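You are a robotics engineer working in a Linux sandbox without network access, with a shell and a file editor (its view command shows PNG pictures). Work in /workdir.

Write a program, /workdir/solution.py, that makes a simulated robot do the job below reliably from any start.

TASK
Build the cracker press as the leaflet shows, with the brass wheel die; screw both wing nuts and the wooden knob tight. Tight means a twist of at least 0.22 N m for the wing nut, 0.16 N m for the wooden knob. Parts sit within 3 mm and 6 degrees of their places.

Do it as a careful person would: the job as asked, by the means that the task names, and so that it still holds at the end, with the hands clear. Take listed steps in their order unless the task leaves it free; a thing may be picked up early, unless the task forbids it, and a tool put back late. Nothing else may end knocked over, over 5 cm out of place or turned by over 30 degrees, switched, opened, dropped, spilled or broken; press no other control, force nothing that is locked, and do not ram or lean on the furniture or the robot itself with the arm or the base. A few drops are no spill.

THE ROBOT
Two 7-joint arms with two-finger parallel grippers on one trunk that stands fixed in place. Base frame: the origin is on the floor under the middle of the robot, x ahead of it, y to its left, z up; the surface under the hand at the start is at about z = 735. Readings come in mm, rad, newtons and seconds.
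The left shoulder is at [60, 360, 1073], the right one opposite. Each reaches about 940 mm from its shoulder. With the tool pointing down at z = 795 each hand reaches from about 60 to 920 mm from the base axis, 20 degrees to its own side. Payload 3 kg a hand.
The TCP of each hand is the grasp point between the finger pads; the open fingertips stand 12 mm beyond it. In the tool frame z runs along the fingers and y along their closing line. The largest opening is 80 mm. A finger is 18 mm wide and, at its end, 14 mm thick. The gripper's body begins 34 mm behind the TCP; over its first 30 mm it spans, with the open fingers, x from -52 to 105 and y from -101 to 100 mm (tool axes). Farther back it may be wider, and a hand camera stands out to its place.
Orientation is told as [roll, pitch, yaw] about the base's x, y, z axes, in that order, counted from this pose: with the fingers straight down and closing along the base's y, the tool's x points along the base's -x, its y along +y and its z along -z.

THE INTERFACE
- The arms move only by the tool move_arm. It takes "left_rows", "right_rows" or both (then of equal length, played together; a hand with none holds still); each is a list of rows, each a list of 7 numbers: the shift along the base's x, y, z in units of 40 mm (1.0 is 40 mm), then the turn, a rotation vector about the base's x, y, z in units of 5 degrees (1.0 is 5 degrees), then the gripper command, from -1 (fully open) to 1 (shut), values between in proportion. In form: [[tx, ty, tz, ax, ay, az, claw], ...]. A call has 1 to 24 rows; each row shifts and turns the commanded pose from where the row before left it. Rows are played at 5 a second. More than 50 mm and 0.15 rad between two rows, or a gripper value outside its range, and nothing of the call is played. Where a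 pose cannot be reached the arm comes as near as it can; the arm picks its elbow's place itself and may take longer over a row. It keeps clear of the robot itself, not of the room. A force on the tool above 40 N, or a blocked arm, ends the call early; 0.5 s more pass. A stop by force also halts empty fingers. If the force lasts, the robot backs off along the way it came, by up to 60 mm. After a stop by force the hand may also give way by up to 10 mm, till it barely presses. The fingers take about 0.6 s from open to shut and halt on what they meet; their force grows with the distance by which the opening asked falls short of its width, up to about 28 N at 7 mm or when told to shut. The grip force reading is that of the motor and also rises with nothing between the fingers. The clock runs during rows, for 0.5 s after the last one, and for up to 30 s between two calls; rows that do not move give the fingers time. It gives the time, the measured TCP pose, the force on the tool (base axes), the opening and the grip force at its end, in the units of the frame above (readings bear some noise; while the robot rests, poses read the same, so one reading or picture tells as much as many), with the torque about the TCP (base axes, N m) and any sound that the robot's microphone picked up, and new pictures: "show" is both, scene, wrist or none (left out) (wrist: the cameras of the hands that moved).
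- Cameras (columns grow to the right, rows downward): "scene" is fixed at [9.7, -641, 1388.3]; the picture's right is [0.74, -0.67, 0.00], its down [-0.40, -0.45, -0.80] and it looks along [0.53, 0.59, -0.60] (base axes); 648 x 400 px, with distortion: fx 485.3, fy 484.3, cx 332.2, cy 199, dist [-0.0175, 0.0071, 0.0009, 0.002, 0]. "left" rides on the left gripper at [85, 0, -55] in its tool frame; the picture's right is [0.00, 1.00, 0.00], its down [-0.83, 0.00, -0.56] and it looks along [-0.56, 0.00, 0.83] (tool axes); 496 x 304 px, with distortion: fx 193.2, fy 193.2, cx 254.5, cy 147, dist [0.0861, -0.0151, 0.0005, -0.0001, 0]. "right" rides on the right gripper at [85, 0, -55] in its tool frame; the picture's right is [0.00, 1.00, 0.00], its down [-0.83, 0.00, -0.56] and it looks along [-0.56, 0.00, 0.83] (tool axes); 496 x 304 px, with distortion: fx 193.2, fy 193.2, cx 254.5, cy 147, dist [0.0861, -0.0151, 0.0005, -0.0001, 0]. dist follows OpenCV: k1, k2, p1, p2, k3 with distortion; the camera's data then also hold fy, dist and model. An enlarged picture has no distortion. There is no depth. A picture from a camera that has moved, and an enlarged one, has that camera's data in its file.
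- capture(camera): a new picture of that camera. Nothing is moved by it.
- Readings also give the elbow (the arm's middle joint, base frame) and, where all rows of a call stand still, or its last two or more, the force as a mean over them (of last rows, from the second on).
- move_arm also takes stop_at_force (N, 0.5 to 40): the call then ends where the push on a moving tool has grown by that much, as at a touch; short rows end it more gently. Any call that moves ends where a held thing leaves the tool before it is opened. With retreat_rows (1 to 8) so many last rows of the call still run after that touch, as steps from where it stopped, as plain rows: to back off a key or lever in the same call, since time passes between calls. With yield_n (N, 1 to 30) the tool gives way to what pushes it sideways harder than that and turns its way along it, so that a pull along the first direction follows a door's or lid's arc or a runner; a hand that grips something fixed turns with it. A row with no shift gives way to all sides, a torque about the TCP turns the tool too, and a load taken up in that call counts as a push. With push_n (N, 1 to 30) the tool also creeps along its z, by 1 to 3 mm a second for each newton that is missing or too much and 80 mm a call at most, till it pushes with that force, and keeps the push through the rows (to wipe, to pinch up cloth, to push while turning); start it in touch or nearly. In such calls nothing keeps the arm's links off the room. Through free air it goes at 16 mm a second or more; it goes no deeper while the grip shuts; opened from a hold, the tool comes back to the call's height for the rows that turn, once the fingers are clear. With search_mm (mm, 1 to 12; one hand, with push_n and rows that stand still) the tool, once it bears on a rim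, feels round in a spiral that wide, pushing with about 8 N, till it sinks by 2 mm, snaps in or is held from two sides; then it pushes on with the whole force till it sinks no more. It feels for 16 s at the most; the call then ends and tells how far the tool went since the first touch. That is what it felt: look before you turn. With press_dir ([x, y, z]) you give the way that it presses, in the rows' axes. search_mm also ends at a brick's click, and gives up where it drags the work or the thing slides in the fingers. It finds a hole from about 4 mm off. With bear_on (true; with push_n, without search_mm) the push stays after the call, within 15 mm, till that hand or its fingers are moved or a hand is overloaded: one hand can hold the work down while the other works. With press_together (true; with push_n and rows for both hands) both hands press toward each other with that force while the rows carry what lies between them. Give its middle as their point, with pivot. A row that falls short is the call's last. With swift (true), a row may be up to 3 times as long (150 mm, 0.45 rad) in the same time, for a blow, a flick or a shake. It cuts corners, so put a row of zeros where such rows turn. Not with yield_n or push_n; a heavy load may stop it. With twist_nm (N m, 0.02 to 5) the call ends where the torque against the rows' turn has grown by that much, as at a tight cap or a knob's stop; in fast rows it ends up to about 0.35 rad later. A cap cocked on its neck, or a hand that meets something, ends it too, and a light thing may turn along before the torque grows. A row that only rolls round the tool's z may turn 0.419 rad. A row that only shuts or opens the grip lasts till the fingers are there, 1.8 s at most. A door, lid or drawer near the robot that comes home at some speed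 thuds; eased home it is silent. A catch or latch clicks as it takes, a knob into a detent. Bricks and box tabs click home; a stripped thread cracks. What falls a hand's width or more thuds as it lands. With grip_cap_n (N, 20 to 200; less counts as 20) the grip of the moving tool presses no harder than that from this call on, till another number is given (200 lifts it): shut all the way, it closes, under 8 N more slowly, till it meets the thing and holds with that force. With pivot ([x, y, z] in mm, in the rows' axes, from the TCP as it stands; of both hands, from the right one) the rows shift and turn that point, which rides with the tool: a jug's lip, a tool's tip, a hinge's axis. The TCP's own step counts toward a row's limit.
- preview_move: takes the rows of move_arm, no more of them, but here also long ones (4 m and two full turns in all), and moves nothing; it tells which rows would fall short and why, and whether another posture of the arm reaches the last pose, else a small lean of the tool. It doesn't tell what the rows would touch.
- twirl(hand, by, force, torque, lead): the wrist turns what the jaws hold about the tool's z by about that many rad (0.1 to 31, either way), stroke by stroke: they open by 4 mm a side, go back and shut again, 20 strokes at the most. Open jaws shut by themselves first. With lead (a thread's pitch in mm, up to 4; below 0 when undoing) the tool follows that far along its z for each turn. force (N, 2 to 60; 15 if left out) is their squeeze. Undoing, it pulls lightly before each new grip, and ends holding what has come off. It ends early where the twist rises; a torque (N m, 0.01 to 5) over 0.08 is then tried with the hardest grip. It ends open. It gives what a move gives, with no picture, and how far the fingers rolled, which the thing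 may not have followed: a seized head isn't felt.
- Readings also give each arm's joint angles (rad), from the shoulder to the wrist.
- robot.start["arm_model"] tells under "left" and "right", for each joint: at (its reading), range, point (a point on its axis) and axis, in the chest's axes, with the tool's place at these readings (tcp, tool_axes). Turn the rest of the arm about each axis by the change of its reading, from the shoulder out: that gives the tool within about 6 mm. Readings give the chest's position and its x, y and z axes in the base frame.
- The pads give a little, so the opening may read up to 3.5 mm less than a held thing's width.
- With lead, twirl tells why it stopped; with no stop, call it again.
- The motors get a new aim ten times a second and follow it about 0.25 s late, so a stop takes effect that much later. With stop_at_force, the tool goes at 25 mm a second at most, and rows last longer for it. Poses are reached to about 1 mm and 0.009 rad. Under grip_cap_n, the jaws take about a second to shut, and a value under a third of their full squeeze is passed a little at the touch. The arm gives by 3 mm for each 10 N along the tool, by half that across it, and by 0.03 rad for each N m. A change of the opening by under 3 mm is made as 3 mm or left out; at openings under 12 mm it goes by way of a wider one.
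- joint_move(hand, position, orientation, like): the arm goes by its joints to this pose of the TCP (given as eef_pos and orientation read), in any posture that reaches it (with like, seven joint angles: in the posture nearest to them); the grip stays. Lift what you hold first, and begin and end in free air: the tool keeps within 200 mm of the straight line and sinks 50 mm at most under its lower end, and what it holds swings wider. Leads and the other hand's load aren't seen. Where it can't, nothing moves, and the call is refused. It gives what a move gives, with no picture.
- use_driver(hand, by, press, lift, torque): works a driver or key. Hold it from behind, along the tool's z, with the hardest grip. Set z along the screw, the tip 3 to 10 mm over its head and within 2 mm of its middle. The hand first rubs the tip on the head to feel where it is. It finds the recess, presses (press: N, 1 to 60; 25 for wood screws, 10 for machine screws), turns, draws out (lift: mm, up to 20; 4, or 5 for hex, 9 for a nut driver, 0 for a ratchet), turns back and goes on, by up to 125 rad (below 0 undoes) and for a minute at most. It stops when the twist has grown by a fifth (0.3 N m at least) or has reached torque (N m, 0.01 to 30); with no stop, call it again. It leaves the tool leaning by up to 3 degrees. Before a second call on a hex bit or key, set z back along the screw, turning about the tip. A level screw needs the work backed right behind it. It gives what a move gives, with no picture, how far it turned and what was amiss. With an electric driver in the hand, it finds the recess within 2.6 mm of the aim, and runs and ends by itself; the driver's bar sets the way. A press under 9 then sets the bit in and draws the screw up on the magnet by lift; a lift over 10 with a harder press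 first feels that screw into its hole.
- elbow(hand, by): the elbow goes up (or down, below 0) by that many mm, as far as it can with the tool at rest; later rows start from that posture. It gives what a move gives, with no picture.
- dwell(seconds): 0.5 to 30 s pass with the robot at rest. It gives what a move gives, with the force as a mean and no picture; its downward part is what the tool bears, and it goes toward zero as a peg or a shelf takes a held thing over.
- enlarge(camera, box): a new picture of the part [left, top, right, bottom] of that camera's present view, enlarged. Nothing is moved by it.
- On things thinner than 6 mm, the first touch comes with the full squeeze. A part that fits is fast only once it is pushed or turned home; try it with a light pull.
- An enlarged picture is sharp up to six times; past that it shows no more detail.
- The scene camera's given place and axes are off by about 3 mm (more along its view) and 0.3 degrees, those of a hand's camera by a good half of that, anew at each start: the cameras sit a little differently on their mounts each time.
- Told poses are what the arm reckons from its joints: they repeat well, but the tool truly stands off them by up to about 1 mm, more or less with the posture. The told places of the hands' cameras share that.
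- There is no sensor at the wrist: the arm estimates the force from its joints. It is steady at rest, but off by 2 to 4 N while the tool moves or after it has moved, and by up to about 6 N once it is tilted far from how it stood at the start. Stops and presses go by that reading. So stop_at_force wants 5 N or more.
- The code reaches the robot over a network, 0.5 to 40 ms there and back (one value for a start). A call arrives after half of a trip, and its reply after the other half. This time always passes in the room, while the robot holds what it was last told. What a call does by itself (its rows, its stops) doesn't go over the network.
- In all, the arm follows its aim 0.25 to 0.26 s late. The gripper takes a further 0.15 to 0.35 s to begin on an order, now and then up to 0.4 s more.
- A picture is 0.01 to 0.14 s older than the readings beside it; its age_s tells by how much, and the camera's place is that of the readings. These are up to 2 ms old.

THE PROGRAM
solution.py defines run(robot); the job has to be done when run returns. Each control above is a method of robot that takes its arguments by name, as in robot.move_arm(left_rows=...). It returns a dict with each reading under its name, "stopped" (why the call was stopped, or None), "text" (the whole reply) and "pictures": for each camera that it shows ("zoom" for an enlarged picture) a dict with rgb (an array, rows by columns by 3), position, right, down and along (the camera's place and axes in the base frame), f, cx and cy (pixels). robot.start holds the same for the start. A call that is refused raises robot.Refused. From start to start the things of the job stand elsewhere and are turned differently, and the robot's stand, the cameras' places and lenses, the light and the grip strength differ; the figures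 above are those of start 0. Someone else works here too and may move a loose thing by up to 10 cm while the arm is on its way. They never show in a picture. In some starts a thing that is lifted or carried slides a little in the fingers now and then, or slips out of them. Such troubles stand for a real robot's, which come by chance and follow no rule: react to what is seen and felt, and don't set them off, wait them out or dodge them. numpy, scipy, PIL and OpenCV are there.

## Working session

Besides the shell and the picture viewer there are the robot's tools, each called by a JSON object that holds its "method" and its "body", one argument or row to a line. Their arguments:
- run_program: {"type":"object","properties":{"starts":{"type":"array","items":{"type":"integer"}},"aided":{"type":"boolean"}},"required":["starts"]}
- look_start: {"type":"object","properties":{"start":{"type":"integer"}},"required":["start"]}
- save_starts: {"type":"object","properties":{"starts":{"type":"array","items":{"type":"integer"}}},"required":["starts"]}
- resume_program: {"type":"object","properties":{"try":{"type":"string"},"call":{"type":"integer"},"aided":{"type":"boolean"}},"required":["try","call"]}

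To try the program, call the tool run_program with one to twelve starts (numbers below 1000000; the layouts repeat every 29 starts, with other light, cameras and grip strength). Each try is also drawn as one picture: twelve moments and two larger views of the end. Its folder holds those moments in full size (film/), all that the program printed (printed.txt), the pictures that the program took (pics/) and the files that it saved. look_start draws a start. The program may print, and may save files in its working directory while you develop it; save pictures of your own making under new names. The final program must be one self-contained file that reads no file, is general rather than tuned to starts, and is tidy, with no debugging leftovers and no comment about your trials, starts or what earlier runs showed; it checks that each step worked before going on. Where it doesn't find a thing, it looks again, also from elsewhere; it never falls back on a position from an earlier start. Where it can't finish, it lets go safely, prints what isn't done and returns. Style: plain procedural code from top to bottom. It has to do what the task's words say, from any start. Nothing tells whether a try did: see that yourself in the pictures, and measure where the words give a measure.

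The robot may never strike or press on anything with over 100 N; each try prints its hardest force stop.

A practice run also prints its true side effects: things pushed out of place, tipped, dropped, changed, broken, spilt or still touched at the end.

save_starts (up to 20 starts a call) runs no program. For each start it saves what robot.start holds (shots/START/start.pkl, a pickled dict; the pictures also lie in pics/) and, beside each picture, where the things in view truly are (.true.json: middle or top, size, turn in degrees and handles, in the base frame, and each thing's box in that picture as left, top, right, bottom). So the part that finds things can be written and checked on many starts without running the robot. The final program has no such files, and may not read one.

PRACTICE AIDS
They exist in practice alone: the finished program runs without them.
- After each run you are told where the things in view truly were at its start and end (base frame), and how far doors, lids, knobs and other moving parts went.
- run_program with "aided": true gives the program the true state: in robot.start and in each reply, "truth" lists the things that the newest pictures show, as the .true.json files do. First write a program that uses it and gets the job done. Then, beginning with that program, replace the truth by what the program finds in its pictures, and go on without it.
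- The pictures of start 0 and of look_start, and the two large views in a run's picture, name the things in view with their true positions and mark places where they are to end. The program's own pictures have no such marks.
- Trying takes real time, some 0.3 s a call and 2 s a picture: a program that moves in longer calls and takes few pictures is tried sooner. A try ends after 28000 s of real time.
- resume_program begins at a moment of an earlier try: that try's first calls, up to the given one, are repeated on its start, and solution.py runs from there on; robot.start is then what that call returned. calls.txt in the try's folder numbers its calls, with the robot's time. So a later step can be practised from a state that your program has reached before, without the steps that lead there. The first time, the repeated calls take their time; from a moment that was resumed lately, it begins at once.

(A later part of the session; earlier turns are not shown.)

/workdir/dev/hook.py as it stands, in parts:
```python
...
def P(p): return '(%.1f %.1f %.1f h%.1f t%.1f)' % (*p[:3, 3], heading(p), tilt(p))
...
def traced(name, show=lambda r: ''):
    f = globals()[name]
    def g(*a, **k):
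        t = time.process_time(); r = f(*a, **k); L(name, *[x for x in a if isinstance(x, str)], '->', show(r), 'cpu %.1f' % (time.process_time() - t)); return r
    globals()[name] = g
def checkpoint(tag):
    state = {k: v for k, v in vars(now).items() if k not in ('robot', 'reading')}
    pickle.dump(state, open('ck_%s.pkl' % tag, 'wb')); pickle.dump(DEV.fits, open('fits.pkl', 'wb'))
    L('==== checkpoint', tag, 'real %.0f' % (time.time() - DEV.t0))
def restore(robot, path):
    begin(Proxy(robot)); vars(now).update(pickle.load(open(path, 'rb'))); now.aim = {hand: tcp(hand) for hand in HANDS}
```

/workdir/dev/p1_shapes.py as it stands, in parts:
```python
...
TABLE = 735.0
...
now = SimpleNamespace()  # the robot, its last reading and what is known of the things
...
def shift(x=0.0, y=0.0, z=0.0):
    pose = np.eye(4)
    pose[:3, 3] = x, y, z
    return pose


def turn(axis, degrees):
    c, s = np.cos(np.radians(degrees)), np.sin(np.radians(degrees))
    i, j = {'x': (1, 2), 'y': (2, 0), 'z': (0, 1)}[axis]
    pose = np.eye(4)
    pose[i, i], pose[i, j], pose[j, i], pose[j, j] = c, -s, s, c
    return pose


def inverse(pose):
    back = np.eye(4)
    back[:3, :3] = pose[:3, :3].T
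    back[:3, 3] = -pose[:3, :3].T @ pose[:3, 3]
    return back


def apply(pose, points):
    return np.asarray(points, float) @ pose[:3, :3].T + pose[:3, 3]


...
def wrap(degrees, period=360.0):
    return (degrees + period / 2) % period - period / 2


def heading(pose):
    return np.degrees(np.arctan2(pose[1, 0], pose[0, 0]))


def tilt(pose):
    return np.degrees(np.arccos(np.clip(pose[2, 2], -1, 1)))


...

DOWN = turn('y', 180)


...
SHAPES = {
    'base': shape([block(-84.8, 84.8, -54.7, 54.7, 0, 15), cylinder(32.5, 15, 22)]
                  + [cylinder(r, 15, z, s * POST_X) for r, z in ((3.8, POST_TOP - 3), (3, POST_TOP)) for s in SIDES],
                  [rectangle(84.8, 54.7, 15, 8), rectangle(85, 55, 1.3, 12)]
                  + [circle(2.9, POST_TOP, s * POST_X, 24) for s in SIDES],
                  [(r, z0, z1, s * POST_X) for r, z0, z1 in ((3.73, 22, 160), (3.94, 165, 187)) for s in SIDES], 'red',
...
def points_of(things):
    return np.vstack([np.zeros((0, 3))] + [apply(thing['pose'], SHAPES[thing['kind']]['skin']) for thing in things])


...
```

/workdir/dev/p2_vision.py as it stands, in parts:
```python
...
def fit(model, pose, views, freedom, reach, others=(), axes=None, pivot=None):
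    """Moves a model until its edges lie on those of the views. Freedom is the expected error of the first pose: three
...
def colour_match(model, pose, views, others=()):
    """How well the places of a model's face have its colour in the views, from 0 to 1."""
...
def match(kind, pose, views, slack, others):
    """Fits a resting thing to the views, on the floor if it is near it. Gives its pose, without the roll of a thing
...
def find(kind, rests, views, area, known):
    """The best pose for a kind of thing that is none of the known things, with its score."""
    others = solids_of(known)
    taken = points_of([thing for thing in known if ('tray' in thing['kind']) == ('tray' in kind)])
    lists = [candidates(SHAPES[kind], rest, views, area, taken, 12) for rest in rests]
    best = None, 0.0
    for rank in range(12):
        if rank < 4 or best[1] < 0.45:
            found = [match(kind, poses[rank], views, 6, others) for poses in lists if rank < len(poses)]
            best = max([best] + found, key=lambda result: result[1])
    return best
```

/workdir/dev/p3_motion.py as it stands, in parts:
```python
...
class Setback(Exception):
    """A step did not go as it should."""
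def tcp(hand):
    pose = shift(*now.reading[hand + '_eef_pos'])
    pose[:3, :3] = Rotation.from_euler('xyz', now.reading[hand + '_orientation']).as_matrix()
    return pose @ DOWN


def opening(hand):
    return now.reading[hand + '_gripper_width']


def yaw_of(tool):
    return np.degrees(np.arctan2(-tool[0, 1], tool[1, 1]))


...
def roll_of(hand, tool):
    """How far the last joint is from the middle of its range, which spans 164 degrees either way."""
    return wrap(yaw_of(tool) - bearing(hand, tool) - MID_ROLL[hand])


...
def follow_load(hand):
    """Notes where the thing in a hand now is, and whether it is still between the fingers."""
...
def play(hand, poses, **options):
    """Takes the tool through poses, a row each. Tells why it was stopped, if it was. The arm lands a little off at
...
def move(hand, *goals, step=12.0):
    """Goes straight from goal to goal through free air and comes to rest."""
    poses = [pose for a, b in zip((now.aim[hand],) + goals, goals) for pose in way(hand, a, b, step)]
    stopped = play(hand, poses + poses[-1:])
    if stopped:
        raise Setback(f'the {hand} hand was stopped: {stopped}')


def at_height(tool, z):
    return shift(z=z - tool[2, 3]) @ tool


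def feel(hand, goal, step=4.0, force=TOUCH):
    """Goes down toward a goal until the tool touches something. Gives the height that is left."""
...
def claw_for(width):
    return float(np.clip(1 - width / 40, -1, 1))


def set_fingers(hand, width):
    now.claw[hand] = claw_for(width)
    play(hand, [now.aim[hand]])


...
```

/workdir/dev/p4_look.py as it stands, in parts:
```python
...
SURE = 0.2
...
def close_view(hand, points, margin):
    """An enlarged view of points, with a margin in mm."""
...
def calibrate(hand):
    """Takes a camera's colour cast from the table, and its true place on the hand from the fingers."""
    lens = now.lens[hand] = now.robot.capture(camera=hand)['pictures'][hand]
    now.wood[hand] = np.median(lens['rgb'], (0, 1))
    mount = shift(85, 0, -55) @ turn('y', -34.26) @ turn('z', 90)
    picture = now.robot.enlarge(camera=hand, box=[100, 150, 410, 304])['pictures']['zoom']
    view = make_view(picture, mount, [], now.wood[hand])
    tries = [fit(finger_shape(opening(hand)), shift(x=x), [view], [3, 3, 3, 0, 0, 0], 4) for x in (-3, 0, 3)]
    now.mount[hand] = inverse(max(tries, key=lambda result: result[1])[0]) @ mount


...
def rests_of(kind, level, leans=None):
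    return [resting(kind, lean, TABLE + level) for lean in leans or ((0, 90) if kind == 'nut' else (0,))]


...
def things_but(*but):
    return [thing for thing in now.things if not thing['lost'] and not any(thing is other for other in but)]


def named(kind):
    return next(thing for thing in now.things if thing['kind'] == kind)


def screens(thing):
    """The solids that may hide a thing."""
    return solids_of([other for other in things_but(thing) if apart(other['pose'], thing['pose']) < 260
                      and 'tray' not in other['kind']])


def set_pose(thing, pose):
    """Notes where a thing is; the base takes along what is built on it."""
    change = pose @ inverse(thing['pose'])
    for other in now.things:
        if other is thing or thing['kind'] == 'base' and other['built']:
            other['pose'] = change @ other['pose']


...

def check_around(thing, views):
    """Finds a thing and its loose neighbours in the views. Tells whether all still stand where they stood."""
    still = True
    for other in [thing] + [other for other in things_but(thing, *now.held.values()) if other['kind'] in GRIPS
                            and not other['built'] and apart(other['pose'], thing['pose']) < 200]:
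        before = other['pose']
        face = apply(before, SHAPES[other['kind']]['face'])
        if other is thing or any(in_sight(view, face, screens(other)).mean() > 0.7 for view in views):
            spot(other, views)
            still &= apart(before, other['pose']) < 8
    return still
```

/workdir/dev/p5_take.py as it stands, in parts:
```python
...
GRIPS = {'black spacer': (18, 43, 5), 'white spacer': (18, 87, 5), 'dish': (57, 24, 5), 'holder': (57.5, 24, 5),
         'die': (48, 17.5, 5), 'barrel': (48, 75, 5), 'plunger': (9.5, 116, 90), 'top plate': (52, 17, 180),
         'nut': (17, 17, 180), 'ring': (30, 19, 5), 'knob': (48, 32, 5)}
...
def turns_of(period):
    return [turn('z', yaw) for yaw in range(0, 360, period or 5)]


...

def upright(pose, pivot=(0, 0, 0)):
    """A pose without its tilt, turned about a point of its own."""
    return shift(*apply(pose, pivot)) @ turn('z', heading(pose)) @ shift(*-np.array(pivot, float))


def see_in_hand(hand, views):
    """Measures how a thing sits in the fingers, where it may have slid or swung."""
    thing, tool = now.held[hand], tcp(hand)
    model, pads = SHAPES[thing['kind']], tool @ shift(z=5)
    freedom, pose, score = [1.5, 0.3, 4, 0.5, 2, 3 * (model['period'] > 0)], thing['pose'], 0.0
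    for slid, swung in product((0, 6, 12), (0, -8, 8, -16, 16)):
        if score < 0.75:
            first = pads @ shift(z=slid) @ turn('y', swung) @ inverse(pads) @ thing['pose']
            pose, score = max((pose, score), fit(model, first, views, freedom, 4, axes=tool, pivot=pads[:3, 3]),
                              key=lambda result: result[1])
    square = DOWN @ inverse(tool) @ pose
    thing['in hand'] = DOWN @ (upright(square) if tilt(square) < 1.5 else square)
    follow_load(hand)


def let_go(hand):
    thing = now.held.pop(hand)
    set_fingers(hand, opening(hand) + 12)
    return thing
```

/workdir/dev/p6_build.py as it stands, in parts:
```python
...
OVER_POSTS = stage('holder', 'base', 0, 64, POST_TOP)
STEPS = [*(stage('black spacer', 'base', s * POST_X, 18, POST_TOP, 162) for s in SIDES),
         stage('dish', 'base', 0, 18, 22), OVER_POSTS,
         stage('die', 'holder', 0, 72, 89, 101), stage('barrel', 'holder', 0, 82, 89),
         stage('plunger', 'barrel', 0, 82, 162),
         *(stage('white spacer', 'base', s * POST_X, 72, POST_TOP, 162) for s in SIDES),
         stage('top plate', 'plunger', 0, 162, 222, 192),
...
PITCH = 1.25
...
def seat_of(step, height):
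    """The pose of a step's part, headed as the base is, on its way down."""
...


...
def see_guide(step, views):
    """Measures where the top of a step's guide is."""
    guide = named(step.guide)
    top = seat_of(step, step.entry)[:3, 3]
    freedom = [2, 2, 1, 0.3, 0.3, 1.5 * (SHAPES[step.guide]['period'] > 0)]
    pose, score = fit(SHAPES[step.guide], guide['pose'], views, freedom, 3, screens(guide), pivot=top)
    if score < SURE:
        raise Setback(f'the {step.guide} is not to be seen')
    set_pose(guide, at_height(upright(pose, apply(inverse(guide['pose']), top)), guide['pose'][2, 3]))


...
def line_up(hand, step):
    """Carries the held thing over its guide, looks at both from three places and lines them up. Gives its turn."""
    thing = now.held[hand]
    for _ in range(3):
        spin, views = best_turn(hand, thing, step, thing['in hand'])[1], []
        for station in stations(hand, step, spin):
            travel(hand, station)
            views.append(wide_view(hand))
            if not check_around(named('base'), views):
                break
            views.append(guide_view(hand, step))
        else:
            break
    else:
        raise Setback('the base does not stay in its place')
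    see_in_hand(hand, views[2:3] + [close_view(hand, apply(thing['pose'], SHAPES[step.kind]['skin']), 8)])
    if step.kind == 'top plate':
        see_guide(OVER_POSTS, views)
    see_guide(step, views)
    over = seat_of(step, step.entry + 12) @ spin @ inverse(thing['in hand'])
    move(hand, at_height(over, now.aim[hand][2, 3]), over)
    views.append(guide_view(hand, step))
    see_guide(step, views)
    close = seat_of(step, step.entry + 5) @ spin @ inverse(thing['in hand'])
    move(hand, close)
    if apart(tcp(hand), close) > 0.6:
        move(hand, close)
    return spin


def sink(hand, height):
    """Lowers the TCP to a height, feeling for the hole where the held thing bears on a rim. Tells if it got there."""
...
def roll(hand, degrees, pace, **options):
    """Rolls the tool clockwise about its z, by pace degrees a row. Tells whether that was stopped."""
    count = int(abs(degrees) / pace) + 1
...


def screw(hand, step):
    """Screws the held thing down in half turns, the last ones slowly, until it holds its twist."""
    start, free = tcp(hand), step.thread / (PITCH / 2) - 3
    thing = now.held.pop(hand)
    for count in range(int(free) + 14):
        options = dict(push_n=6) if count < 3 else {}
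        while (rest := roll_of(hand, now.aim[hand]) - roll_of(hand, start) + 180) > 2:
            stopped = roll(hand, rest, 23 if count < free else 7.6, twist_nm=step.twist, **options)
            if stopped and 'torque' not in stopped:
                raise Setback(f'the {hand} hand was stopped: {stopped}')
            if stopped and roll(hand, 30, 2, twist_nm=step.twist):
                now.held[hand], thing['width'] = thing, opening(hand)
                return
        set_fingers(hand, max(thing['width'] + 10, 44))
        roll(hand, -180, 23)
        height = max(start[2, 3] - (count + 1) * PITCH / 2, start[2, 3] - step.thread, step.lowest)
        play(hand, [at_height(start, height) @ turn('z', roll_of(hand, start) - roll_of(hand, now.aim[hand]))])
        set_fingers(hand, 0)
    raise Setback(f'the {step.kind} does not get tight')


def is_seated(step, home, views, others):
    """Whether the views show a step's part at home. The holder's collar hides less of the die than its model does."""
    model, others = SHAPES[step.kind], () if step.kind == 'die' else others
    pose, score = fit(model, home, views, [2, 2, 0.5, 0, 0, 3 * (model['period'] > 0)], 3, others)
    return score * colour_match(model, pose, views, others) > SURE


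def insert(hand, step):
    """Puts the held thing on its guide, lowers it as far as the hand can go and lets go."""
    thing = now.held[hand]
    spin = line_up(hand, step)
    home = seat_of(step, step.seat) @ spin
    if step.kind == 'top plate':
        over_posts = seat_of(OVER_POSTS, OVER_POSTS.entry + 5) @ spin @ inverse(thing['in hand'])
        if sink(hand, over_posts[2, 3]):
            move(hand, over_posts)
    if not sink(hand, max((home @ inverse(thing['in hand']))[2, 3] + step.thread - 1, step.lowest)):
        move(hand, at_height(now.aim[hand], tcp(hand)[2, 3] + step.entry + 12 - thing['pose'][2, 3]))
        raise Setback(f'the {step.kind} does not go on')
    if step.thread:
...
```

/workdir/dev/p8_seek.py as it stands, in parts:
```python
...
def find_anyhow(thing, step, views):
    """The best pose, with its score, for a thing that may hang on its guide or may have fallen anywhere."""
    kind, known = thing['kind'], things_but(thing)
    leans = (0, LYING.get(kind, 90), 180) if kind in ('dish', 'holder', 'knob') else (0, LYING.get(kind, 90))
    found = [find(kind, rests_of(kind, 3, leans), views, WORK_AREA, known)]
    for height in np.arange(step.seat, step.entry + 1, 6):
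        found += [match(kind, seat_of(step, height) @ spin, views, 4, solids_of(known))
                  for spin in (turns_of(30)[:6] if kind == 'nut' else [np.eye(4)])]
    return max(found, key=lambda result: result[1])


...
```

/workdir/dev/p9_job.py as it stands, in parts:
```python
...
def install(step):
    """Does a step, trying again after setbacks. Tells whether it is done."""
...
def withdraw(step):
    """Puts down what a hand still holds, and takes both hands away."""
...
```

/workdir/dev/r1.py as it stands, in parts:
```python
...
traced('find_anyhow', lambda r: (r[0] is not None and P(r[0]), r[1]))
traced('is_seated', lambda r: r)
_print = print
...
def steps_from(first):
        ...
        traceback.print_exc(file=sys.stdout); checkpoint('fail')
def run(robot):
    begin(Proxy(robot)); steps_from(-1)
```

```bash
cd /workdir/dev; python - <<'EOF'
import re
def sub(f,a,b,n=1):
    s=open(f).read(); assert s.count(a)>=1,(f,a); assert n==0 or s.count(a)==n,(f,a,s.count(a)); open(f,'w').write(s.replace(a,b))
sub('p1_shapes.py','''DOWN = turn('y', 180)
''','''def upright(pose, pivot=(0, 0, 0)):
    """A pose without its tilt, turned about a point of its own."""
    return shift(*apply(pose, pivot)) @ turn('z', heading(pose)) @ shift(*-np.array(pivot, float))


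def at_height(pose, z):
    return shift(z=z - pose[2, 3]) @ pose


def neighbours(pose, by):
    return [pose @ shift(x, y) for x, y in ((by, 0), (-by, 0), (0, by), (0, -by))]


def best_of(results):
    """The result, a pose with its score, that scores highest."""
    return max(results, key=lambda result: result[1])


DOWN = turn('y', 180)
''')
sub('p3_motion.py','''def at_height(tool, z):
    return shift(z=z - tool[2, 3]) @ tool


''','')
sub('p5_take.py','''def upright(pose, pivot=(0, 0, 0)):
    """A pose without its tilt, turned about a point of its own."""
    return shift(*apply(pose, pivot)) @ turn('z', heading(pose)) @ shift(*-np.array(pivot, float))


''','')
sub('p2_vision.py',"best = max([best] + found, key=lambda result: result[1])","best = best_of([best] + found)")
sub('p4_look.py',"inverse(max(tries, key=lambda result: result[1])[0])","inverse(best_of(tries)[0])")
sub('p8_seek.py',"return max(found, key=lambda result: result[1])","return best_of(found)")
s=open('p4_look.py').read()
i=s.index('def set_pose'); j=s.index('def check_around')
s=s[:i]+'''def landmark():
    """The part by which the press is found: the base, until the top plate hides it."""
    return named('top plate' if named('top plate')['built'] else 'base')


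def set_pose(thing, pose):
    """Notes where a thing is; the base and the top plate take the rest of the press along."""
    change = pose @ inverse(thing['pose'])
    for other in now.things:
        if other is thing or thing['kind'] in ('base', 'top plate') and thing['built'] and other['built']:
            other['pose'] = change @ other['pose']


def spot(thing, views):
    """Finds a thing in the views where it was, or else where someone may have moved it. Tells its score."""
    kind, before = thing['kind'], thing['pose']
    pose, score = match(kind, before, views, 5, screens(thing))
    if score < 0.65 and kind in ('base', 'holder', 'top plate'):
        tries = [match(kind, first, views, 5, screens(thing)) for first in neighbours(before, 8)]
        pose, score = best_of([(pose, score)] + tries)
    if score < 0.45:
        x, y = before[:2, 3]
        known = [other for other in things_but(thing) if not (thing['built'] and other['built'])]
        elsewhere, merit = find(kind, rests_of(kind, thing['level']), views, (x - 190, x + 190, y - 190, y + 190), known)
        if merit > max(0.3, 1.4 * score):
            pose, score = elsewhere, merit
    if thing['built']:
        change = heading(pose) - heading(before)
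        pose = at_height(upright(pose), before[2, 3]) @ turn('z', wrap(change, 180) - change)
    if score > SURE and np.abs(points_of([thing]) - apply(pose, SHAPES[kind]['skin'])).max() > 2.5:
        set_pose(thing, pose)
    return score


'''+s[j:]
open('p4_look.py','w').write(s)

s=open('p5_take.py').read()
i=s.index('def see_in_hand'); j=s.index('def let_go')
s=s[:i]+'''def see_in_hand(hand, views):
    """Measures how a thing sits in the fingers, where it may have slid or swung. Tells the score."""
    thing, tool = now.held[hand], tcp(hand)
    model, pads = SHAPES[thing['kind']], tool @ shift(z=5)
    freedom, pose, score = [1.5, 0.3, 4, 0.5, 2, 3 * (model['period'] > 0)], thing['pose'], 0.0
    for slid, swung in product((0, 6, 12), (0, -8, 8, -16, 16)):
        if score < 0.65:
            first = pads @ shift(z=slid) @ turn('y', swung) @ inverse(pads) @ thing['pose']
            other, merit = fit(model, first, views, freedom, 4, axes=tool, pivot=pads[:3, 3])
            if merit > 1.1 * score:
                pose, score = other, merit
    square = DOWN @ inverse(tool) @ pose
    thing['in hand'] = DOWN @ (upright(square) if tilt(square) < 1.5 else square)
    follow_load(hand)
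    return score


'''+s[j:]
open('p5_take.py','w').write(s)

sub('p6_build.py','''    pose, score = fit(SHAPES[step.guide], guide['pose'], views, freedom, 3, screens(guide), pivot=top)
    if score < SURE:
''','''    pose, score = guide['pose'], 0.0
    for first in [pose] + neighbours(pose, 4):
        if score < 0.5:
            pose, score = best_of([(pose, score), fit(SHAPES[step.guide], first, views, freedom, 3, screens(guide), pivot=top)])
    if score < 0.33:
''')
sub('p6_build.py',"check_around(named('base'), views)","check_around(landmark(), views)")
sub('p6_build.py','''    see_in_hand(hand, views[2:3] + [close_view(hand, apply(thing['pose'], SHAPES[step.kind]['skin']), 8)])
''','''    score = see_in_hand(hand, views[2:3] + [close_view(hand, points_of([thing]), 8)])
    if score < 0.45 or tilt(DOWN @ thing['in hand']) > (5 if step.thread else 20):
        raise Setback(f'the {step.kind} sits badly in the fingers')
''')
s=open('p6_build.py').read()
i=s.index('def screw(')
s=s[:i]+'''def screw(hand, step):
    """Screws the held thing down in half turns, the last ones slowly, until it holds its twist."""
    thing, yaw = now.held.pop(hand), yaw_of(tcp(hand))
    x, y, foot = thing['pose'][:3, 3]
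    last_roll, free = roll_of(hand, tcp(hand)) - 180, step.thread / (PITCH / 2) - 3
    for count in range(int(free) + 14):
        options = dict(push_n=6) if count < 3 else {}
        while (rest := roll_of(hand, now.aim[hand]) - last_roll) > 2:
            stopped = roll(hand, rest, 23 if count < free else 7.6, twist_nm=step.twist, **options)
            if stopped and 'torque' not in stopped:
                raise Setback(f'the {hand} hand was stopped: {stopped}')
            if stopped and roll(hand, 30, 2, twist_nm=step.twist):
                now.held[hand], thing['width'] = thing, opening(hand)
                return
        set_fingers(hand, max(thing['width'] + 10, 44))
        roll(hand, -180, 23)
        foot = max(foot - PITCH / 2, step.seat)
        play(hand, [shift(x, y, max(foot + GRIPS[step.kind][1], step.lowest)) @ turn('z', yaw) @ DOWN])
        set_fingers(hand, 0)
    thing['lost'] = True
    raise Setback(f'the {step.kind} does not get tight')


def look_at_seat(step, home, views, others):
    """A step's part as the views show it at home, with its score. The holder's collar hides less of the die than its
    model does, and a nut may stand at any heading."""
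    model, others = SHAPES[step.kind], () if step.kind == 'die' else others
    spins = turns_of(20)[:9] if step.kind == 'nut' else [np.eye(4)]
    freedom = [2, 2, 0.5, 0, 0, 6 * (model['period'] > 0)]
    pose, score = best_of([fit(model, home @ spin, views, freedom, 3, others) for spin in spins])
    return pose, score * colour_match(model, pose, views, others)


def insert(hand, step):
    """Puts the held thing on its guide, lowers it as far as the hand can go, screws it tight if need be and lets go."""
    thing = now.held[hand]
    spin = line_up(hand, step)
    home = seat_of(step, step.seat) @ spin
    if step.kind == 'top plate':
        over_posts = seat_of(OVER_POSTS, OVER_POSTS.entry + 5) @ spin @ inverse(thing['in hand'])
        if sink(hand, over_posts[2, 3]):
            move(hand, over_posts)
    if not sink(hand, max((home @ inverse(thing['in hand']))[2, 3] + step.thread - 1, step.lowest)):
        move(hand, at_height(now.aim[hand], tcp(hand)[2, 3] + step.entry + 12 - thing['pose'][2, 3]))
        raise Setback(f'the {step.kind} does not go on')
    if step.thread:
        screw(hand, step)
    let_go(hand)
    thing.update(pose=home, level=step.seat - TABLE)
    move(hand, shift(z=50) @ now.aim[hand], step=16)
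    pose, score = look_at_seat(step, home, [close_view(hand, points_of([thing]), 15)], screens(thing))
    if score < SURE and not step.thread:
        thing['lost'] = True
        raise Setback(f'the {step.kind} is not on its seat')
    thing.update(pose=home @ turn('z', heading(pose) - heading(home)), built=True)
'''
open('p6_build.py','w').write(s)
sub('r1.py',"traced('is_seated', lambda r: r)","traced('look_at_seat', lambda r: (P(r[0]), round(r[1], 2)))")
open('r2.py','w').write(open('r1.py').read()+'''
def run(robot):
    restore(robot, '/workdir/runs/020_start0/ck_stop.pkl')
    try:
        now.claw['right'] = claw_for(46)
        move('right', shift(z=50) @ now.aim['right'])
        nut = max((t for t in now.things if t['kind'] == 'nut'), key=lambda t: t['pose'][2, 3])
        nut['built'] = True; nut['pose'] = seat_of(STEPS[10], STEPS[10].seat) @ turn('z', -121 - 22)
        named('top plate')['level'] = 162
        for k in (12, 13):
            install(STEPS[k]); checkpoint(k)
        withdraw(STEPS[13])
    except Exception:
        traceback.print_exc(file=sys.stdout); checkpoint('fail')
''')
EOF
./build.sh r2.py
```

```text
(no output)
```

{"method": "resume_program", "body": {
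  "try": "020_start0",
  "call": 374,
  "aided": true
}}

```text
start 0: the program ran to its end; ended at 708 s after 110 calls; force stops 0; side effects: none; picture: runs/025_start0/film.png
truly, at the start (base frame, mm): press base middle [538.0, -72.0, 830.0], turned -158.0 degrees; steel drip dish middle [539.0, 108.0, 750.0], turned -73.0 degrees; short black spacer middle [433.0, 117.0, 764.0], turned 180.0 degrees; long white spacer middle [598.0, 104.0, 786.0], turned -94.0 degrees; short black spacer middle [481.0, 228.0, 764.0], turned -152.0 degrees; long white spacer middle [658.0, 100.0, 786.0], turned -94.0 degrees; die holder middle [542.0, 229.0, 761.0], turned -94.0 degrees; red top plate middle [704.0, 224.0, 751.0], turned -83.0 degrees; brass wheel die middle [554.0, -361.0, 752.0], turned -89.0 degrees; press barrel middle [652.0, -284.0, 781.0], turned -89.0 degrees; plunger middle [622.0, -368.0, 811.0], turned -112.0 degrees; blue stop ring middle [477.0, -437.0, 748.0], turned -89.0 degrees; wing nut middle [515.0, -459.0, 749.0], turned 98.0 degrees; wing nut middle [476.0, -357.0, 751.0], turned -89.0 degrees; wooden knob middle [585.0, -447.0, 761.0], turned 83.0 degrees; press parts tray middle [559.0, 193.0, 747.0], turned -94.0 degrees
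truly, at the end (base frame, mm): press base middle [538.0, -72.0, 830.0], turned -158.0 degrees; steel drip dish middle [539.0, -72.0, 762.0], turned -56.0 degrees; short black spacer middle [486.0, -93.0, 776.0], turned 174.0 degrees; long white spacer middle [486.0, -93.0, 852.0], turned -142.0 degrees; short black spacer middle [590.0, -51.0, 776.0], turned 153.0 degrees; long white spacer middle [590.0, -51.0, 852.0], turned -112.0 degrees; die holder middle [538.0, -72.0, 811.0], turned -158.0 degrees; red top plate middle [539.0, -72.0, 903.0], turned -158.0 degrees; press barrel middle [538.0, -72.0, 857.0], turned -67.0 degrees; plunger middle [539.0, -72.0, 887.0], turned -76.0 degrees; blue stop ring middle [539.0, -73.0, 916.0], turned -17.0 degrees; wing nut middle [515.0, -457.0, 750.0], turned 98.0 degrees; wing nut middle [486.0, -93.0, 920.0], turned -121.0 degrees; wooden knob middle [539.0, -72.0, 966.0], turned -154.0 degrees; press fittings tray middle [574.0, -360.0, 741.0], turned -89.0 degrees; steel ribbon die middle [552.0, -283.0, 752.0], turned -89.0 degrees
```

```bash
cd /workdir/runs/025_start0; cat printed.txt; grep -v "s\] $" log.txt | cut -c1-185 | tail -120
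```

```text
[3 528s] fit#4 nut [1] (505.6 -458.8 748.1 h100.5 t90.1) moved [ 1.6 -0.3 -1.1] s0.63 err [ 1.   0.1 -0.9] yaw 98 tilt 90
[3 528s] fit#5 nut [1] (505.0 -458.8 749.3 h100.7 t90.1) moved [ 0.1  0.6 -0. ] s0.64 err [0.4 0.2 0.2] yaw 98 tilt 90
[4 531s]    mv r 9 (477.3 -437.8 793.1 y0.1 t0.3) w42.5 F [-0.3 -0.2 -1.7] Mz0.22 q7 -14   
[5 531s] fit#6 ring [1, 2] (476.5 -437.0 741.6 h0.0 t0.0) moved [-1.   0.5  0.7] s0.84 err [-0.5  0.   0.6] yaw -89 tilt 0
[5 531s] fit#7 ring [1, 2] (476.8 -437.0 741.1 h0.0 t0.0) moved [ 0.3 -0.   0.1] s0.82 err [-0.2  0.   0.1] yaw -89 tilt 0
[5 531s] fit#8 ring [2] (476.5 -436.9 741.7 h-0.0 t0.0) moved [-0.3  0.1  0.6] s0.80 err [-0.5  0.1  0.7] yaw -89 tilt 0
[5 531s] fit#9 ring [2] (476.8 -436.9 741.1 h-0.0 t0.0) moved [0.3 0.  0.1] s0.79 err [-0.2  0.1  0.1] yaw -89 tilt 0
[6 532s]    mv r 3 (476.5 -437.3 772.9 y0.1 t0.3) w42.5 F [ 1.3 -0.9  0.1] Mz0.18 q7 -15   
[7 533s]    mv r 3 (477.2 -437.9 760.0 y-0.0 t0.3) w42.5 F [ 0.9 -0.6  0.7] Mz0.18 q7 -15 {'stop_at_force': 7.0}  
[8 535s]    mv r 1 (476.7 -437.2 760.2 y-0.0 t0.3) w29.0 F [ 1.5 -1.   1.1] Mz0.22 q7 -15   
[9 536s]    mv r 5 (476.7 -437.2 789.7 y-0.0 t0.3) w29.0 F [ 0.6 -1.3  0.3] Mz0.09 q7 -14   
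[10 542s]    mv r 24 (505.4 -93.8 992.4 y131.8 t0.4) w29.0 F [ 1.8 -1.3  0.2] Mz0.01 q7 -101   
[11 543s]    mv r 3 (508.8 -54.5 996.4 y146.9 t0.3) w29.0 F [ 1.8 -1.6 -0.4] Mz0.03 q7 -112   
[12 543s] fit#10 top plate [3] (538.8 -72.1 896.8 h22.1 t3.3) moved [ 0.7  1.2 -0.2] s0.77 err [-0.  -0.4 -0.2] yaw -158 tilt 0
[14 546s]    mv r 12 (549.9 -40.2 996.5 y72.4 t0.1) w29.0 F [ 1.6 -1.9  0.6] Mz0.14 q7 -38   
[15 546s] fit#11 top plate [3, 4, 5] (538.9 -72.0 897.1 h22.2 t0.8) moved [0.8 1.3 0.1] s0.77 err [-0.1 -0.   0.1] yaw -158 tilt 0
[17 546s] fit#12 ring [5, 7] (550.2 -39.5 977.2 h72.4 t0.2) moved [-0.7 -0.1  0.2] s0.67 err [1.2 1.5 0.2] yaw -17 tilt 0
[17 546s] fit#13 plunger [3, 4, 5, 6] (538.6 -72.9 817.4 h111.6 t0.2) moved [-0.   0.5  0.4] s0.70 err [-0.2  0.1  0.4] yaw -68 tilt 0
[18 548s]    mv r 5 (538.1 -74.3 988.1 y71.9 t0.0) w29.0 F [ 1.1 -1.7  0.6] Mz0.14 q7 -40   
[19 548s] fit#14 plunger [3, 4, 5, 6, 8] (538.5 -72.7 816.9 h112.0 t0.1) moved [-0.4  0.3 -0.1] s0.68 err [-0.4  0.2 -0.1] yaw -68 tilt 0
[20 549s]    mv r 2 (537.6 -73.8 981.5 y71.9 t0.0) w29.0 F [ 1.  -1.8  1.2] Mz0.25 q7 -40   
[21 550s]    mv r 2 (537.7 -73.8 981.5 y71.9 t0.0) w29.0 F [ 0.8 -1.6  1.2] Mz0.28 q7 -40   
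[22 554s]    mv r 16 (538.5 -73.1 927.9 y71.9 t0.1) w29.0 F [ 0. -2.  3.] Mz0.29 q7 -39 {'stop_at_force': 12}  
[23 555s]    mv r 1 (538.4 -72.9 926.9 y71.9 t0.1) w41.0 F [ 0.1 -2.5  0.3] Mz0.29 q7 -39   
[24 556s]    mv r 5 (538.0 -73.8 977.5 y71.9 t0.1) w41.0 F [ 2.  -0.5 -0.1] Mz0.02 q7 -40   
[25 556s] fit#15 ring [9] (538.2 -73.7 909.4 h72.0 t0.0) moved [-0.5 -0.8  0.4] s0.85 err [0.2 0.3 0.4] yaw -17 tilt 0
[25 556s] look_at_seat -> ('(538.2 -73.7 909.4 h72.0 t0.0)', np.float64(0.85)) cpu 0.0
[25 556s] ==== checkpoint 12 real 47
[26 560s]    mv r 13 (585.5 -447.5 912.2 y35.2 t0.1) w61.2 F [-0.5  0.7 -0.8] Mz0.14 q7 -47   
[27 560s] fit#16 knob [10] (586.0 -446.8 739.3 h-0.0 t0.0) moved [ 1.   0.7 -1.6] s0.82 err [ 1.   0.2 -2.7] yaw 83 tilt 0
[27 560s] fit#17 knob [10] (585.3 -447.2 740.9 h0.0 t0.0) moved [-0.7 -0.4 -0.1] s0.79 err [ 0.3 -0.2 -1.1] yaw 83 tilt 0
[27 560s] fit#18 nut [10] (505.3 -457.4 746.0 h99.1 t90.0) moved [ 1.3 -0.5 -3.3] s0.67 err [ 0.6  1.3 -3. ] yaw 98 tilt 90
[27 560s] fit#19 nut [10] (505.2 -458.1 749.2 h98.8 t90.0) moved [-0.7  0.2 -0. ] s0.68 err [0.5 0.5 0.3] yaw 98 tilt 90
[28 562s]    mv r 7 (585.9 -447.7 816.8 y34.8 t0.3) w61.2 F [-0.8 -1.1 -0.8] Mz0.30 q7 -50   
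[29 562s] fit#20 knob [10, 11] (584.7 -447.5 742.0 h-0.0 t0.0) moved [-0.3 -0.   1. ] s0.85 err [-0.3 -0.5 -0. ] yaw 83 tilt 0
[29 562s] fit#21 knob [10, 11] (585.0 -447.3 741.5 h-0.0 t0.0) moved [0.3 0.2 0.5] s0.84 err [ 0.  -0.3 -0.5] yaw 83 tilt 0
[29 562s] fit#22 knob [11] (584.6 -447.6 742.1 h-0.0 t0.0) moved [-0.4 -0.3  0.6] s0.94 err [-0.4 -0.6  0.1] yaw 83 tilt 0
[29 562s] fit#23 knob [11] (584.9 -447.4 741.7 h-0.0 t0.0) moved [0.3 0.2 0.7] s0.91 err [-0.1 -0.4 -0.3] yaw 83 tilt 0
[30 563s]    mv r 3 (585.0 -446.7 797.4 y34.8 t0.3) w61.2 F [ 1.8 -2.1 -0.8] Mz0.27 q7 -51   
[31 564s]    mv r 5 (585.5 -447.4 773.6 y35.2 t0.1) w61.2 F [ 2.  -1.6 -0.6] Mz0.18 q7 -52 {'stop_at_force': 7.0}  
[32 566s]    mv r 1 (585.4 -447.4 773.5 y35.2 t0.1) w46.8 F [ 2.1 -1.5 -0.6] Mz0.19 q7 -52   
[33 568s]    mv r 5 (585.4 -447.5 804.0 y35.2 t0.1) w46.8 F [ 2.9  0.6 -1.9] Mz-0.02 q7 -51   
[34 572s]    mv r 19 (538.1 -38.2 1009.6 y91.0 t0.2) w46.8 F [ 1.7 -0.8  0.1] Mz0.02 q7 -56   
[35 572s] fit#24 top plate [12] (539.2 -72.2 897.3 h22.4 t4.3) moved [1.  0.9 0.3] s0.79 err [ 0.4 -0.6  0.3] yaw -158 tilt 0
[37 575s]    mv r 12 (504.6 -64.4 1008.8 y165.7 t0.4) w46.8 F [ 0.5 -1.2 -0.3] Mz0.06 q7 -132   
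[38 575s] fit#25 top plate [12, 13, 14] (538.7 -72.1 897.0 h21.9 t1.0) moved [ 0.6  1.2 -0. ] s0.80 err [-0.3 -0.2 -0. ] yaw -158 tilt 0
[40 575s] fit#26 knob [14, 16] (504.0 -64.2 976.9 h130.7 t1.6) moved [-0.7  0.  -0.1] s0.91 err [ 0.4 -0.4 -1.1] yaw -146 tilt 0
[40 575s] fit#27 plunger [12, 13, 14, 15] (538.7 -73.0 816.3 h112.1 t0.1) moved [-0.  -0.1 -0.7] s0.70 err [-0.3 -0.  -0.7] yaw -68 tilt 0
[41 577s]    mv r 5 (539.2 -73.4 1001.3 y166.2 t0.3) w46.8 F [ 2.5 -1.  -1.1] Mz0.29 q7 -134   
[42 577s] fit#28 plunger [12, 13, 14, 15, 17] (538.6 -73.4 817.1 h111.8 t0.2) moved [-0.2 -0.2  0.1] s0.81 err [-0.3 -0.1  0.1] yaw -68 tilt 0
[43 578s]    mv r 2 (539.2 -73.4 994.1 y166.2 t0.3) w46.8 F [ 2.6 -0.6 -1.6] Mz0.32 q7 -134   
[44 580s]    mv r 6 (539.9 -72.4 985.2 y166.2 t0.2) w46.8 F [ 1.4 -0.8  5.7] Mz0.19 q7 -134 {'stop_at_force': 12}  
[45 582s]    mv r 8 (539.1 -72.2 984.1 y-13.8 t0.3) w46.8 F [-2.4 -3.1  6. ] Mz0.27 q7 45 {'twist_nm': 0.4, 'push_n': 6}  
[46 584s]    mv r 1 (539.1 -72.2 984.2 y-13.8 t0.3) w56.6 F [-0.6 -1.6  0.2] Mz0.19 q7 45   
[47 586s]    mv r 8 (539.3 -72.4 981.2 y166.6 t0.4) w56.6 F [ 2.3 -0.3  0.8] Mz0.22 q7 -134   
[48 587s]    mv r 1 (539.4 -72.8 983.0 y165.8 t0.3) w56.6 F [ 2.2 -0.9  0.6] Mz0.15 q7 -133   
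[49 588s]    mv r 1 (539.4 -72.8 982.9 y165.8 t0.2) w46.6 F [ 2.4 -0.6  0.8] Mz0.15 q7 -133   
[50 591s]    mv r 8 (538.8 -72.0 982.4 y-14.0 t0.2) w46.6 F [-3.3  0.   6.8] Mz0.19 q7 46 {'twist_nm': 0.4, 'push_n': 6}  
[51 593s]    mv r 1 (538.6 -72.0 982.5 y-13.9 t0.2) w56.6 F [-0.4 -0.1  0.4] Mz0.16 q7 46   
[52 595s]    mv r 8 (539.6 -72.7 979.8 y166.6 t0.2) w56.6 F [ 0.1 -0.2  0.9] Mz0.17 q7 -133   
[53 596s]    mv r 1 (539.6 -72.8 982.0 y166.3 t0.2) w56.6 F [0.6 0.3 1.2] Mz0.11 q7 -133   
[54 597s]    mv r 1 (539.5 -72.6 982.2 y166.3 t0.2) w46.6 F [0.6 0.5 1.3] Mz0.09 q7 -133   
[55 600s]    mv r 8 (538.5 -72.1 981.7 y-14.0 t0.2) w46.6 F [-3.2 -1.5  5.8] Mz0.11 q7 46 {'twist_nm': 0.4, 'push_n': 6}  
[56 601s]    mv r 1 (538.4 -72.1 981.8 y-13.9 t0.2) w56.6 F [ 0.8 -1.5 -0.2] Mz0.11 q7 46   
[57 604s]    mv r 8 (539.7 -72.2 979.5 y166.6 t0.5) w56.6 F [ 0.3 -0.2 -0.8] Mz-0.01 q7 -132   
[58 604s]    mv r 1 (540.1 -72.3 981.5 y166.2 t0.3) w56.6 F [ 1.1 -0.6 -0.7] Mz0.13 q7 -132   
[59 606s]    mv r 1 (539.9 -72.4 981.5 y166.2 t0.3) w46.6 F [ 0.9 -0.8 -0.4] Mz0.13 q7 -132   
[60 608s]    mv r 8 (539.0 -72.3 981.0 y-14.1 t0.1) w46.6 F [-3.   0.3 -0.6] Mz0.24 q7 46 {'twist_nm': 0.4}  
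[61 609s]    mv r 1 (539.8 -72.9 981.1 y-14.1 t0.1) w56.6 F [-0.7 -1.3 -0.7] Mz0.01 q7 46   
[62 611s]    mv r 8 (539.7 -72.4 981.1 y166.5 t0.3) w56.6 F [ 0.3 -2.3 -1. ] Mz0.00 q7 -133   
[63 612s]    mv r 1 (539.7 -72.4 983.4 y165.9 t0.2) w56.6 F [ 0.  -1.2 -0.7] Mz0.02 q7 -132   
[64 613s]    mv r 1 (539.6 -72.4 983.3 y165.9 t0.2) w46.3 F [-0.2 -1.2 -0.9] Mz0.06 q7 -132   
[65 616s]    mv r 8 (539.0 -72.6 982.8 y-13.8 t0.1) w46.3 F [-3.4 -1.8  0.6] Mz0.05 q7 46 {'twist_nm': 0.4}  
[66 617s]    mv r 1 (539.0 -72.6 982.9 y-13.8 t0.0) w56.4 F [ 0.5 -1.  -0.1] Mz0.16 q7 46   
[67 619s]    mv r 8 (539.6 -72.6 982.7 y166.8 t0.3) w56.4 F [-0.7 -1.8 -2. ] Mz0.21 q7 -133   
[68 620s]    mv r 1 (539.2 -72.7 981.8 y166.1 t0.3) w56.4 F [-0.6 -1.3 -1.9] Mz0.21 q7 -132   
[69 621s]    mv r 1 (539.2 -72.8 981.8 y166.1 t0.3) w46.6 F [-1.  -1.4 -1.9] Mz0.20 q7 -132   
[70 624s]    mv r 8 (539.0 -72.6 981.4 y-13.9 t0.2) w46.6 F [ 0.1 -0.8 -1.3] Mz0.20 q7 46 {'twist_nm': 0.4}  
[71 626s]    mv r 1 (539.3 -72.4 981.9 y-13.9 t0.2) w56.6 F [-0.5 -0.1 -1.5] Mz0.32 q7 46   
[72 628s]    mv r 8 (539.6 -72.4 981.6 y166.6 t0.2) w56.6 F [-0.9 -1.6 -1.9] Mz0.14 q7 -132   
[73 629s]    mv r 1 (539.1 -72.5 982.0 y165.9 t0.3) w56.6 F [-0.5 -1.6 -0.8] Mz0.19 q7 -132   
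[74 631s]    mv r 1 (539.1 -72.4 982.0 y165.9 t0.2) w46.3 F [-0.7 -1.7 -0.8] Mz0.18 q7 -132   
[75 633s]    mv r 8 (538.8 -72.3 981.5 y-13.9 t0.3) w46.3 F [-1.7 -0.5  0.3] Mz0.08 q7 46 {'twist_nm': 0.4}  
[76 634s]    mv r 1 (539.4 -72.7 981.8 y-13.9 t0.3) w57.1 F [ 1.2 -1.8 -0.2] Mz0.08 q7 46   
[77 636s]    mv r 8 (539.4 -72.2 981.9 y166.7 t0.1) w57.1 F [ 0.5 -1.5  0.6] Mz0.21 q7 -133   
[78 636s]    mv r 1 (539.5 -72.1 980.6 y166.3 t0.3) w57.1 F [ 0.8 -2.7  0.6] Mz0.15 q7 -132   
[79 638s]    mv r 1 (539.4 -72.1 980.6 y166.0 t0.2) w46.3 F [ 0.5 -2.2  0.5] Mz0.25 q7 -132   
[80 644s]    mv r 24 (539.0 -72.1 980.4 y-13.5 t0.3) w46.3 F [-0.2 -0.4 -1.3] Mz0.24 q7 46 {'twist_nm': 0.4}  
[81 646s]    mv r 1 (539.4 -71.8 980.9 y-13.5 t0.3) w56.4 F [ 0.3  0.1 -1.5] Mz0.13 q7 46   
[82 648s]    mv r 8 (539.5 -72.6 980.5 y166.6 t0.3) w56.4 F [-1.  -1.1  0.7] Mz0.24 q7 -132   
[83 649s]    mv r 1 (539.4 -72.5 980.6 y166.2 t0.3) w56.4 F [-1.1 -0.9  1. ] Mz0.21 q7 -132   
[84 650s]    mv r 1 (539.2 -72.5 980.8 y166.2 t0.3) w46.3 F [-1.1 -1.1  0.1] Mz0.16 q7 -132   
[85 656s]    mv r 24 (538.6 -72.1 980.3 y-14.1 t0.4) w46.3 F [-3.3 -4.6 -0.1] Mz0.28 q7 47 {'twist_nm': 0.4}  
[86 657s]    mv r 1 (539.0 -72.0 980.6 y-13.8 t0.3) w56.4 F [-0.5 -2.3 -0.1] Mz0.12 q7 46   
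[87 659s]    mv r 8 (539.4 -71.5 980.4 y166.7 t0.3) w56.4 F [ 0.8 -1.7  1.6] Mz0.26 q7 -132   
[88 660s]    mv r 1 (539.8 -72.0 980.2 y166.1 t0.3) w56.4 F [ 1.8 -1.5  1.4] Mz0.16 q7 -132   
[89 661s]    mv r 1 (539.6 -72.5 979.5 y166.1 t0.2) w46.6 F [ 1.6 -0.8  1.1] Mz0.14 q7 -132   
[90 667s]    mv r 24 (538.9 -72.1 979.2 y-13.9 t0.1) w46.3 F [ 0.4 -2.9 -0.6] Mz0.12 q7 46 {'twist_nm': 0.4}  
[91 669s]    mv r 1 (539.3 -71.9 979.6 y-13.9 t0.1) w56.4 F [ 0.7 -2.8 -0.5] Mz0.10 q7 46   
[92 671s]    mv r 8 (539.0 -72.3 979.5 y166.2 t0.1) w56.4 F [-0.8 -2.3 -1.5] Mz0.01 q7 -132   
[93 672s]    mv r 1 (539.1 -72.4 979.3 y165.9 t0.2) w56.4 F [-0.7 -1.9 -0.9] Mz0.07 q7 -132   
[94 673s]    mv r 1 (539.1 -72.3 979.3 y165.8 t0.2) w46.6 F [-0.7 -2.1 -1.2] Mz0.05 q7 -131   
[95 681s]    mv r 24 (538.9 -72.3 978.8 y-13.5 t0.3) w46.6 F [-0.2 -0.9 -1.6] Mz0.30 q7 46 {'twist_nm': 0.4}  
[96 682s]    mv r 1 (538.9 -72.3 978.8 y-14.0 t0.2) w56.6 F [ 0.9 -1.6 -1.3] Mz0.34 q7 46   
[97 684s]    mv r 8 (539.1 -71.9 978.7 y166.7 t0.4) w56.6 F [ 1.1 -2.3  0.3] Mz0.13 q7 -133   
[98 685s]    mv r 1 (539.1 -72.4 979.2 y166.2 t0.4) w56.6 F [ 1.3 -2.6  1. ] Mz0.19 q7 -132   
[99 686s]    mv r 1 (539.5 -72.2 978.6 y166.2 t0.3) w46.8 F [ 1.  -2.2  0.9] Mz0.25 q7 -132   
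[100 692s]    mv r 24 (538.9 -72.6 978.2 y-13.8 t0.1) w46.8 F [-2.7 -1.9  0.4] Mz0.21 q7 46 {'twist_nm': 0.4}  
[101 693s]    mv r 1 (539.7 -72.4 979.1 y-14.3 t0.1) w56.6 F [ 0.4 -0.9  0.4] Mz0.24 q7 47   
[102 695s]    mv r 8 (540.2 -72.5 978.5 y166.5 t0.3) w56.6 F [ 0.9 -1.5 -0.5] Mz0.20 q7 -132   
[103 696s]    mv r 1 (539.1 -72.1 978.0 y166.1 t0.2) w56.6 F [ 0.  -2.1 -0.6] Mz0.15 q7 -131   
[104 697s]    mv r 1 (539.1 -72.1 978.0 y166.1 t0.2) w46.8 F [ 0.1 -2.2 -0.8] Mz0.15 q7 -131   
[105 699s]    mv r 24 (539.0 -72.6 978.0 y142.9 t0.1) w46.8 F [ 1.4  0.7 -0.6] Mz0.20 q7 -109 {'twist_nm': 0.4} STOP the torque grew by the amount asked; the commanded pose is now the m
[106 701s]    mv r 16 (539.2 -73.0 978.2 y136.2 t0.1) w46.8 F [ 0.3 -0.8  0. ] Mz0.37 q7 -102 {'twist_nm': 0.4} STOP the torque grew by the amount asked; the commanded pose is now the m
[107 702s]    mv r 1 (539.2 -72.9 978.1 y135.7 t0.1) w58.8 F [ 1.  -0.7 -0.1] Mz0.09 q7 -102   
[108 704s]    mv r 5 (538.8 -73.1 1028.1 y135.7 t0.1) w58.8 F [ 1.6 -0.4 -1. ] Mz0.21 q7 -103   
[109 704s] fit#29 knob [18] (539.0 -72.6 945.5 h131.0 t0.0) moved [0.2 0.4 0.5] s0.84 err [-0.  -0.6 -1.5] yaw -154 tilt 0
[109 704s] look_at_seat -> ('(539.0 -72.6 945.5 h131.0 t0.0)', np.float64(0.82)) cpu 0.0
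[109 704s] ==== checkpoint 13 real 404
[110 708s]    mv r 21 (459.2 -430.4 1029.8 y-0.2 t0.1) w58.8 F [2.2 0.6 0.3] Mz0.17 q7 -12   
```

```bash
cd /workdir/dev; cat stock.py; cat plan.py; (python stock.py 0 > o0.txt 2>&1 &  python stock.py 1 > o1.txt 2>&1; wait); cat o0.txt o1.txt | cut -c1-260
```

```text
from tv import *
import sys
out={}
for s,log,tr in logs():
    if s%2!=int(sys.argv[1]): continue
    views=views_of(log); now.things=[]
    globals()['survey']=lambda: views
    import tv; tv.survey=lambda: views
    t=time.process_time(); take_stock()
    truth={(t['name'],tuple(t['centre'])):t for e in log for t in e.get('truth') or []}
    bad=[]
    for th in now.things:
        c=[t for t in truth.values() if NAMES.get(t['name'])==th['kind']]
        if c:
            e=min(np.linalg.norm(middle(th['kind'],th['pose'])[:2]-t['centre'][:2]) for t in c)
            z=min(c,key=lambda t:np.linalg.norm(middle(th['kind'],th['pose'])[:2]-t['centre'][:2]))['centre'][2]-middle(th['kind'],th['pose'])[2]
            if e>3 or abs(z)>3 and 'tray' not in th['kind']: bad.append((th['kind'],round(e),round(z)))
    print(s,len(now.things),bad,'cpu %.0f'%(time.process_time()-t),flush=True)
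    pickle.dump(now.things,open('/workdir/dev/stock/%d.pkl'%s,'wb'))
from tv import *
import sys,tv
if not any(s.kind=='nut' for s in STEPS): STEPS+=[stage('nut','base',-56,174,191,191),stage('nut','base',56,174,191,191),stage('ring','plunger',0,174,222,192),stage('knob','plunger',0,210,222,192)]
for f in sorted(glob.glob('stock/*.pkl'),key=lambda f:int(f[6:-4])):
    s=int(f[6:-4])
    if s%2!=int(sys.argv[1]): continue
    now.things=pickle.load(open(f,'rb')); now.held={}; [t.setdefault('lost',False) for t in now.things]; out=[]; t0=time.process_time()
    base=named('base')
    st=base_stride() ; set_pose(base,shift(*st)@base['pose'])
    if st.any(): out.append('base%s'%st)
    for step in STEPS:
        for k in range(4):
            loose=[t for t in now.things if t['kind']==step.kind and not t['built']]
            v,hand,grasp,thing=max([(*plan_grasp(t,step,t['pose']),t) for t in loose],key=lambda p:p[0])
            if hand:
                if v<3: out.append('%s tight %.1f'%(step.kind,v))
                break
            try:
                hand,grasp,cock,width=plan_shift(thing,step); tool=thing['pose']@grasp
                pose=plan_put(hand,thing,inverse(grasp),width,step)
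                out.append('%s:%s%d/%d>%d'%(step.kind[:5],hand[0],np.sign(tool[2,0])*(180-tilt(tool)),tilt(cock),tilt(pose)))
                thing['pose']=pose if tilt(pose)>45 else at_height(upright(pose),floor_at(pose[:3,3]))
            except Setback as e:
                out.append('FAIL %s %s'%(step.kind,thing['pose'][:3,3].round())); break
        thing['pose']=seat_of(step,step.seat); thing['built']=True
    print(s,' '.join(out),'cpu %.0f'%(time.process_time()-t0),flush=True)
12 19 [('die', 1, 3), ('spare die', 0, 3)] cpu 43
2 19 [('right tray', 3, 0), ('top plate', 3, 1), ('spare die', 1, 3)] cpu 50
0 19 [] cpu 31
10 19 [] cpu 32
14 19 [('left tray', 3, 0)] cpu 36
16 19 [('dish', 1, -9), ('black spacer', 13, 0)] cpu 25
18 19 [] cpu 34
4 19 [('left tray', 3, 0), ('top plate', 6, -1)] cpu 32
6 19 [('right tray', 3, 0)] cpu 30
5 19 [('left tray', 3, 0), ('die', 3, -1), ('spare die', 3, 0), ('nut', 3, 0)] cpu 37
7 19 [] cpu 40
1 19 [('base', 3, 0), ('top plate', 3, 0), ('black spacer', 4, 0), ('black spacer', 5, 0)] cpu 33
17 19 [] cpu 34
19 19 [] cpu 31
3 19 [('spare die', 0, 4)] cpu 34
9 19 [] cpu 32
```

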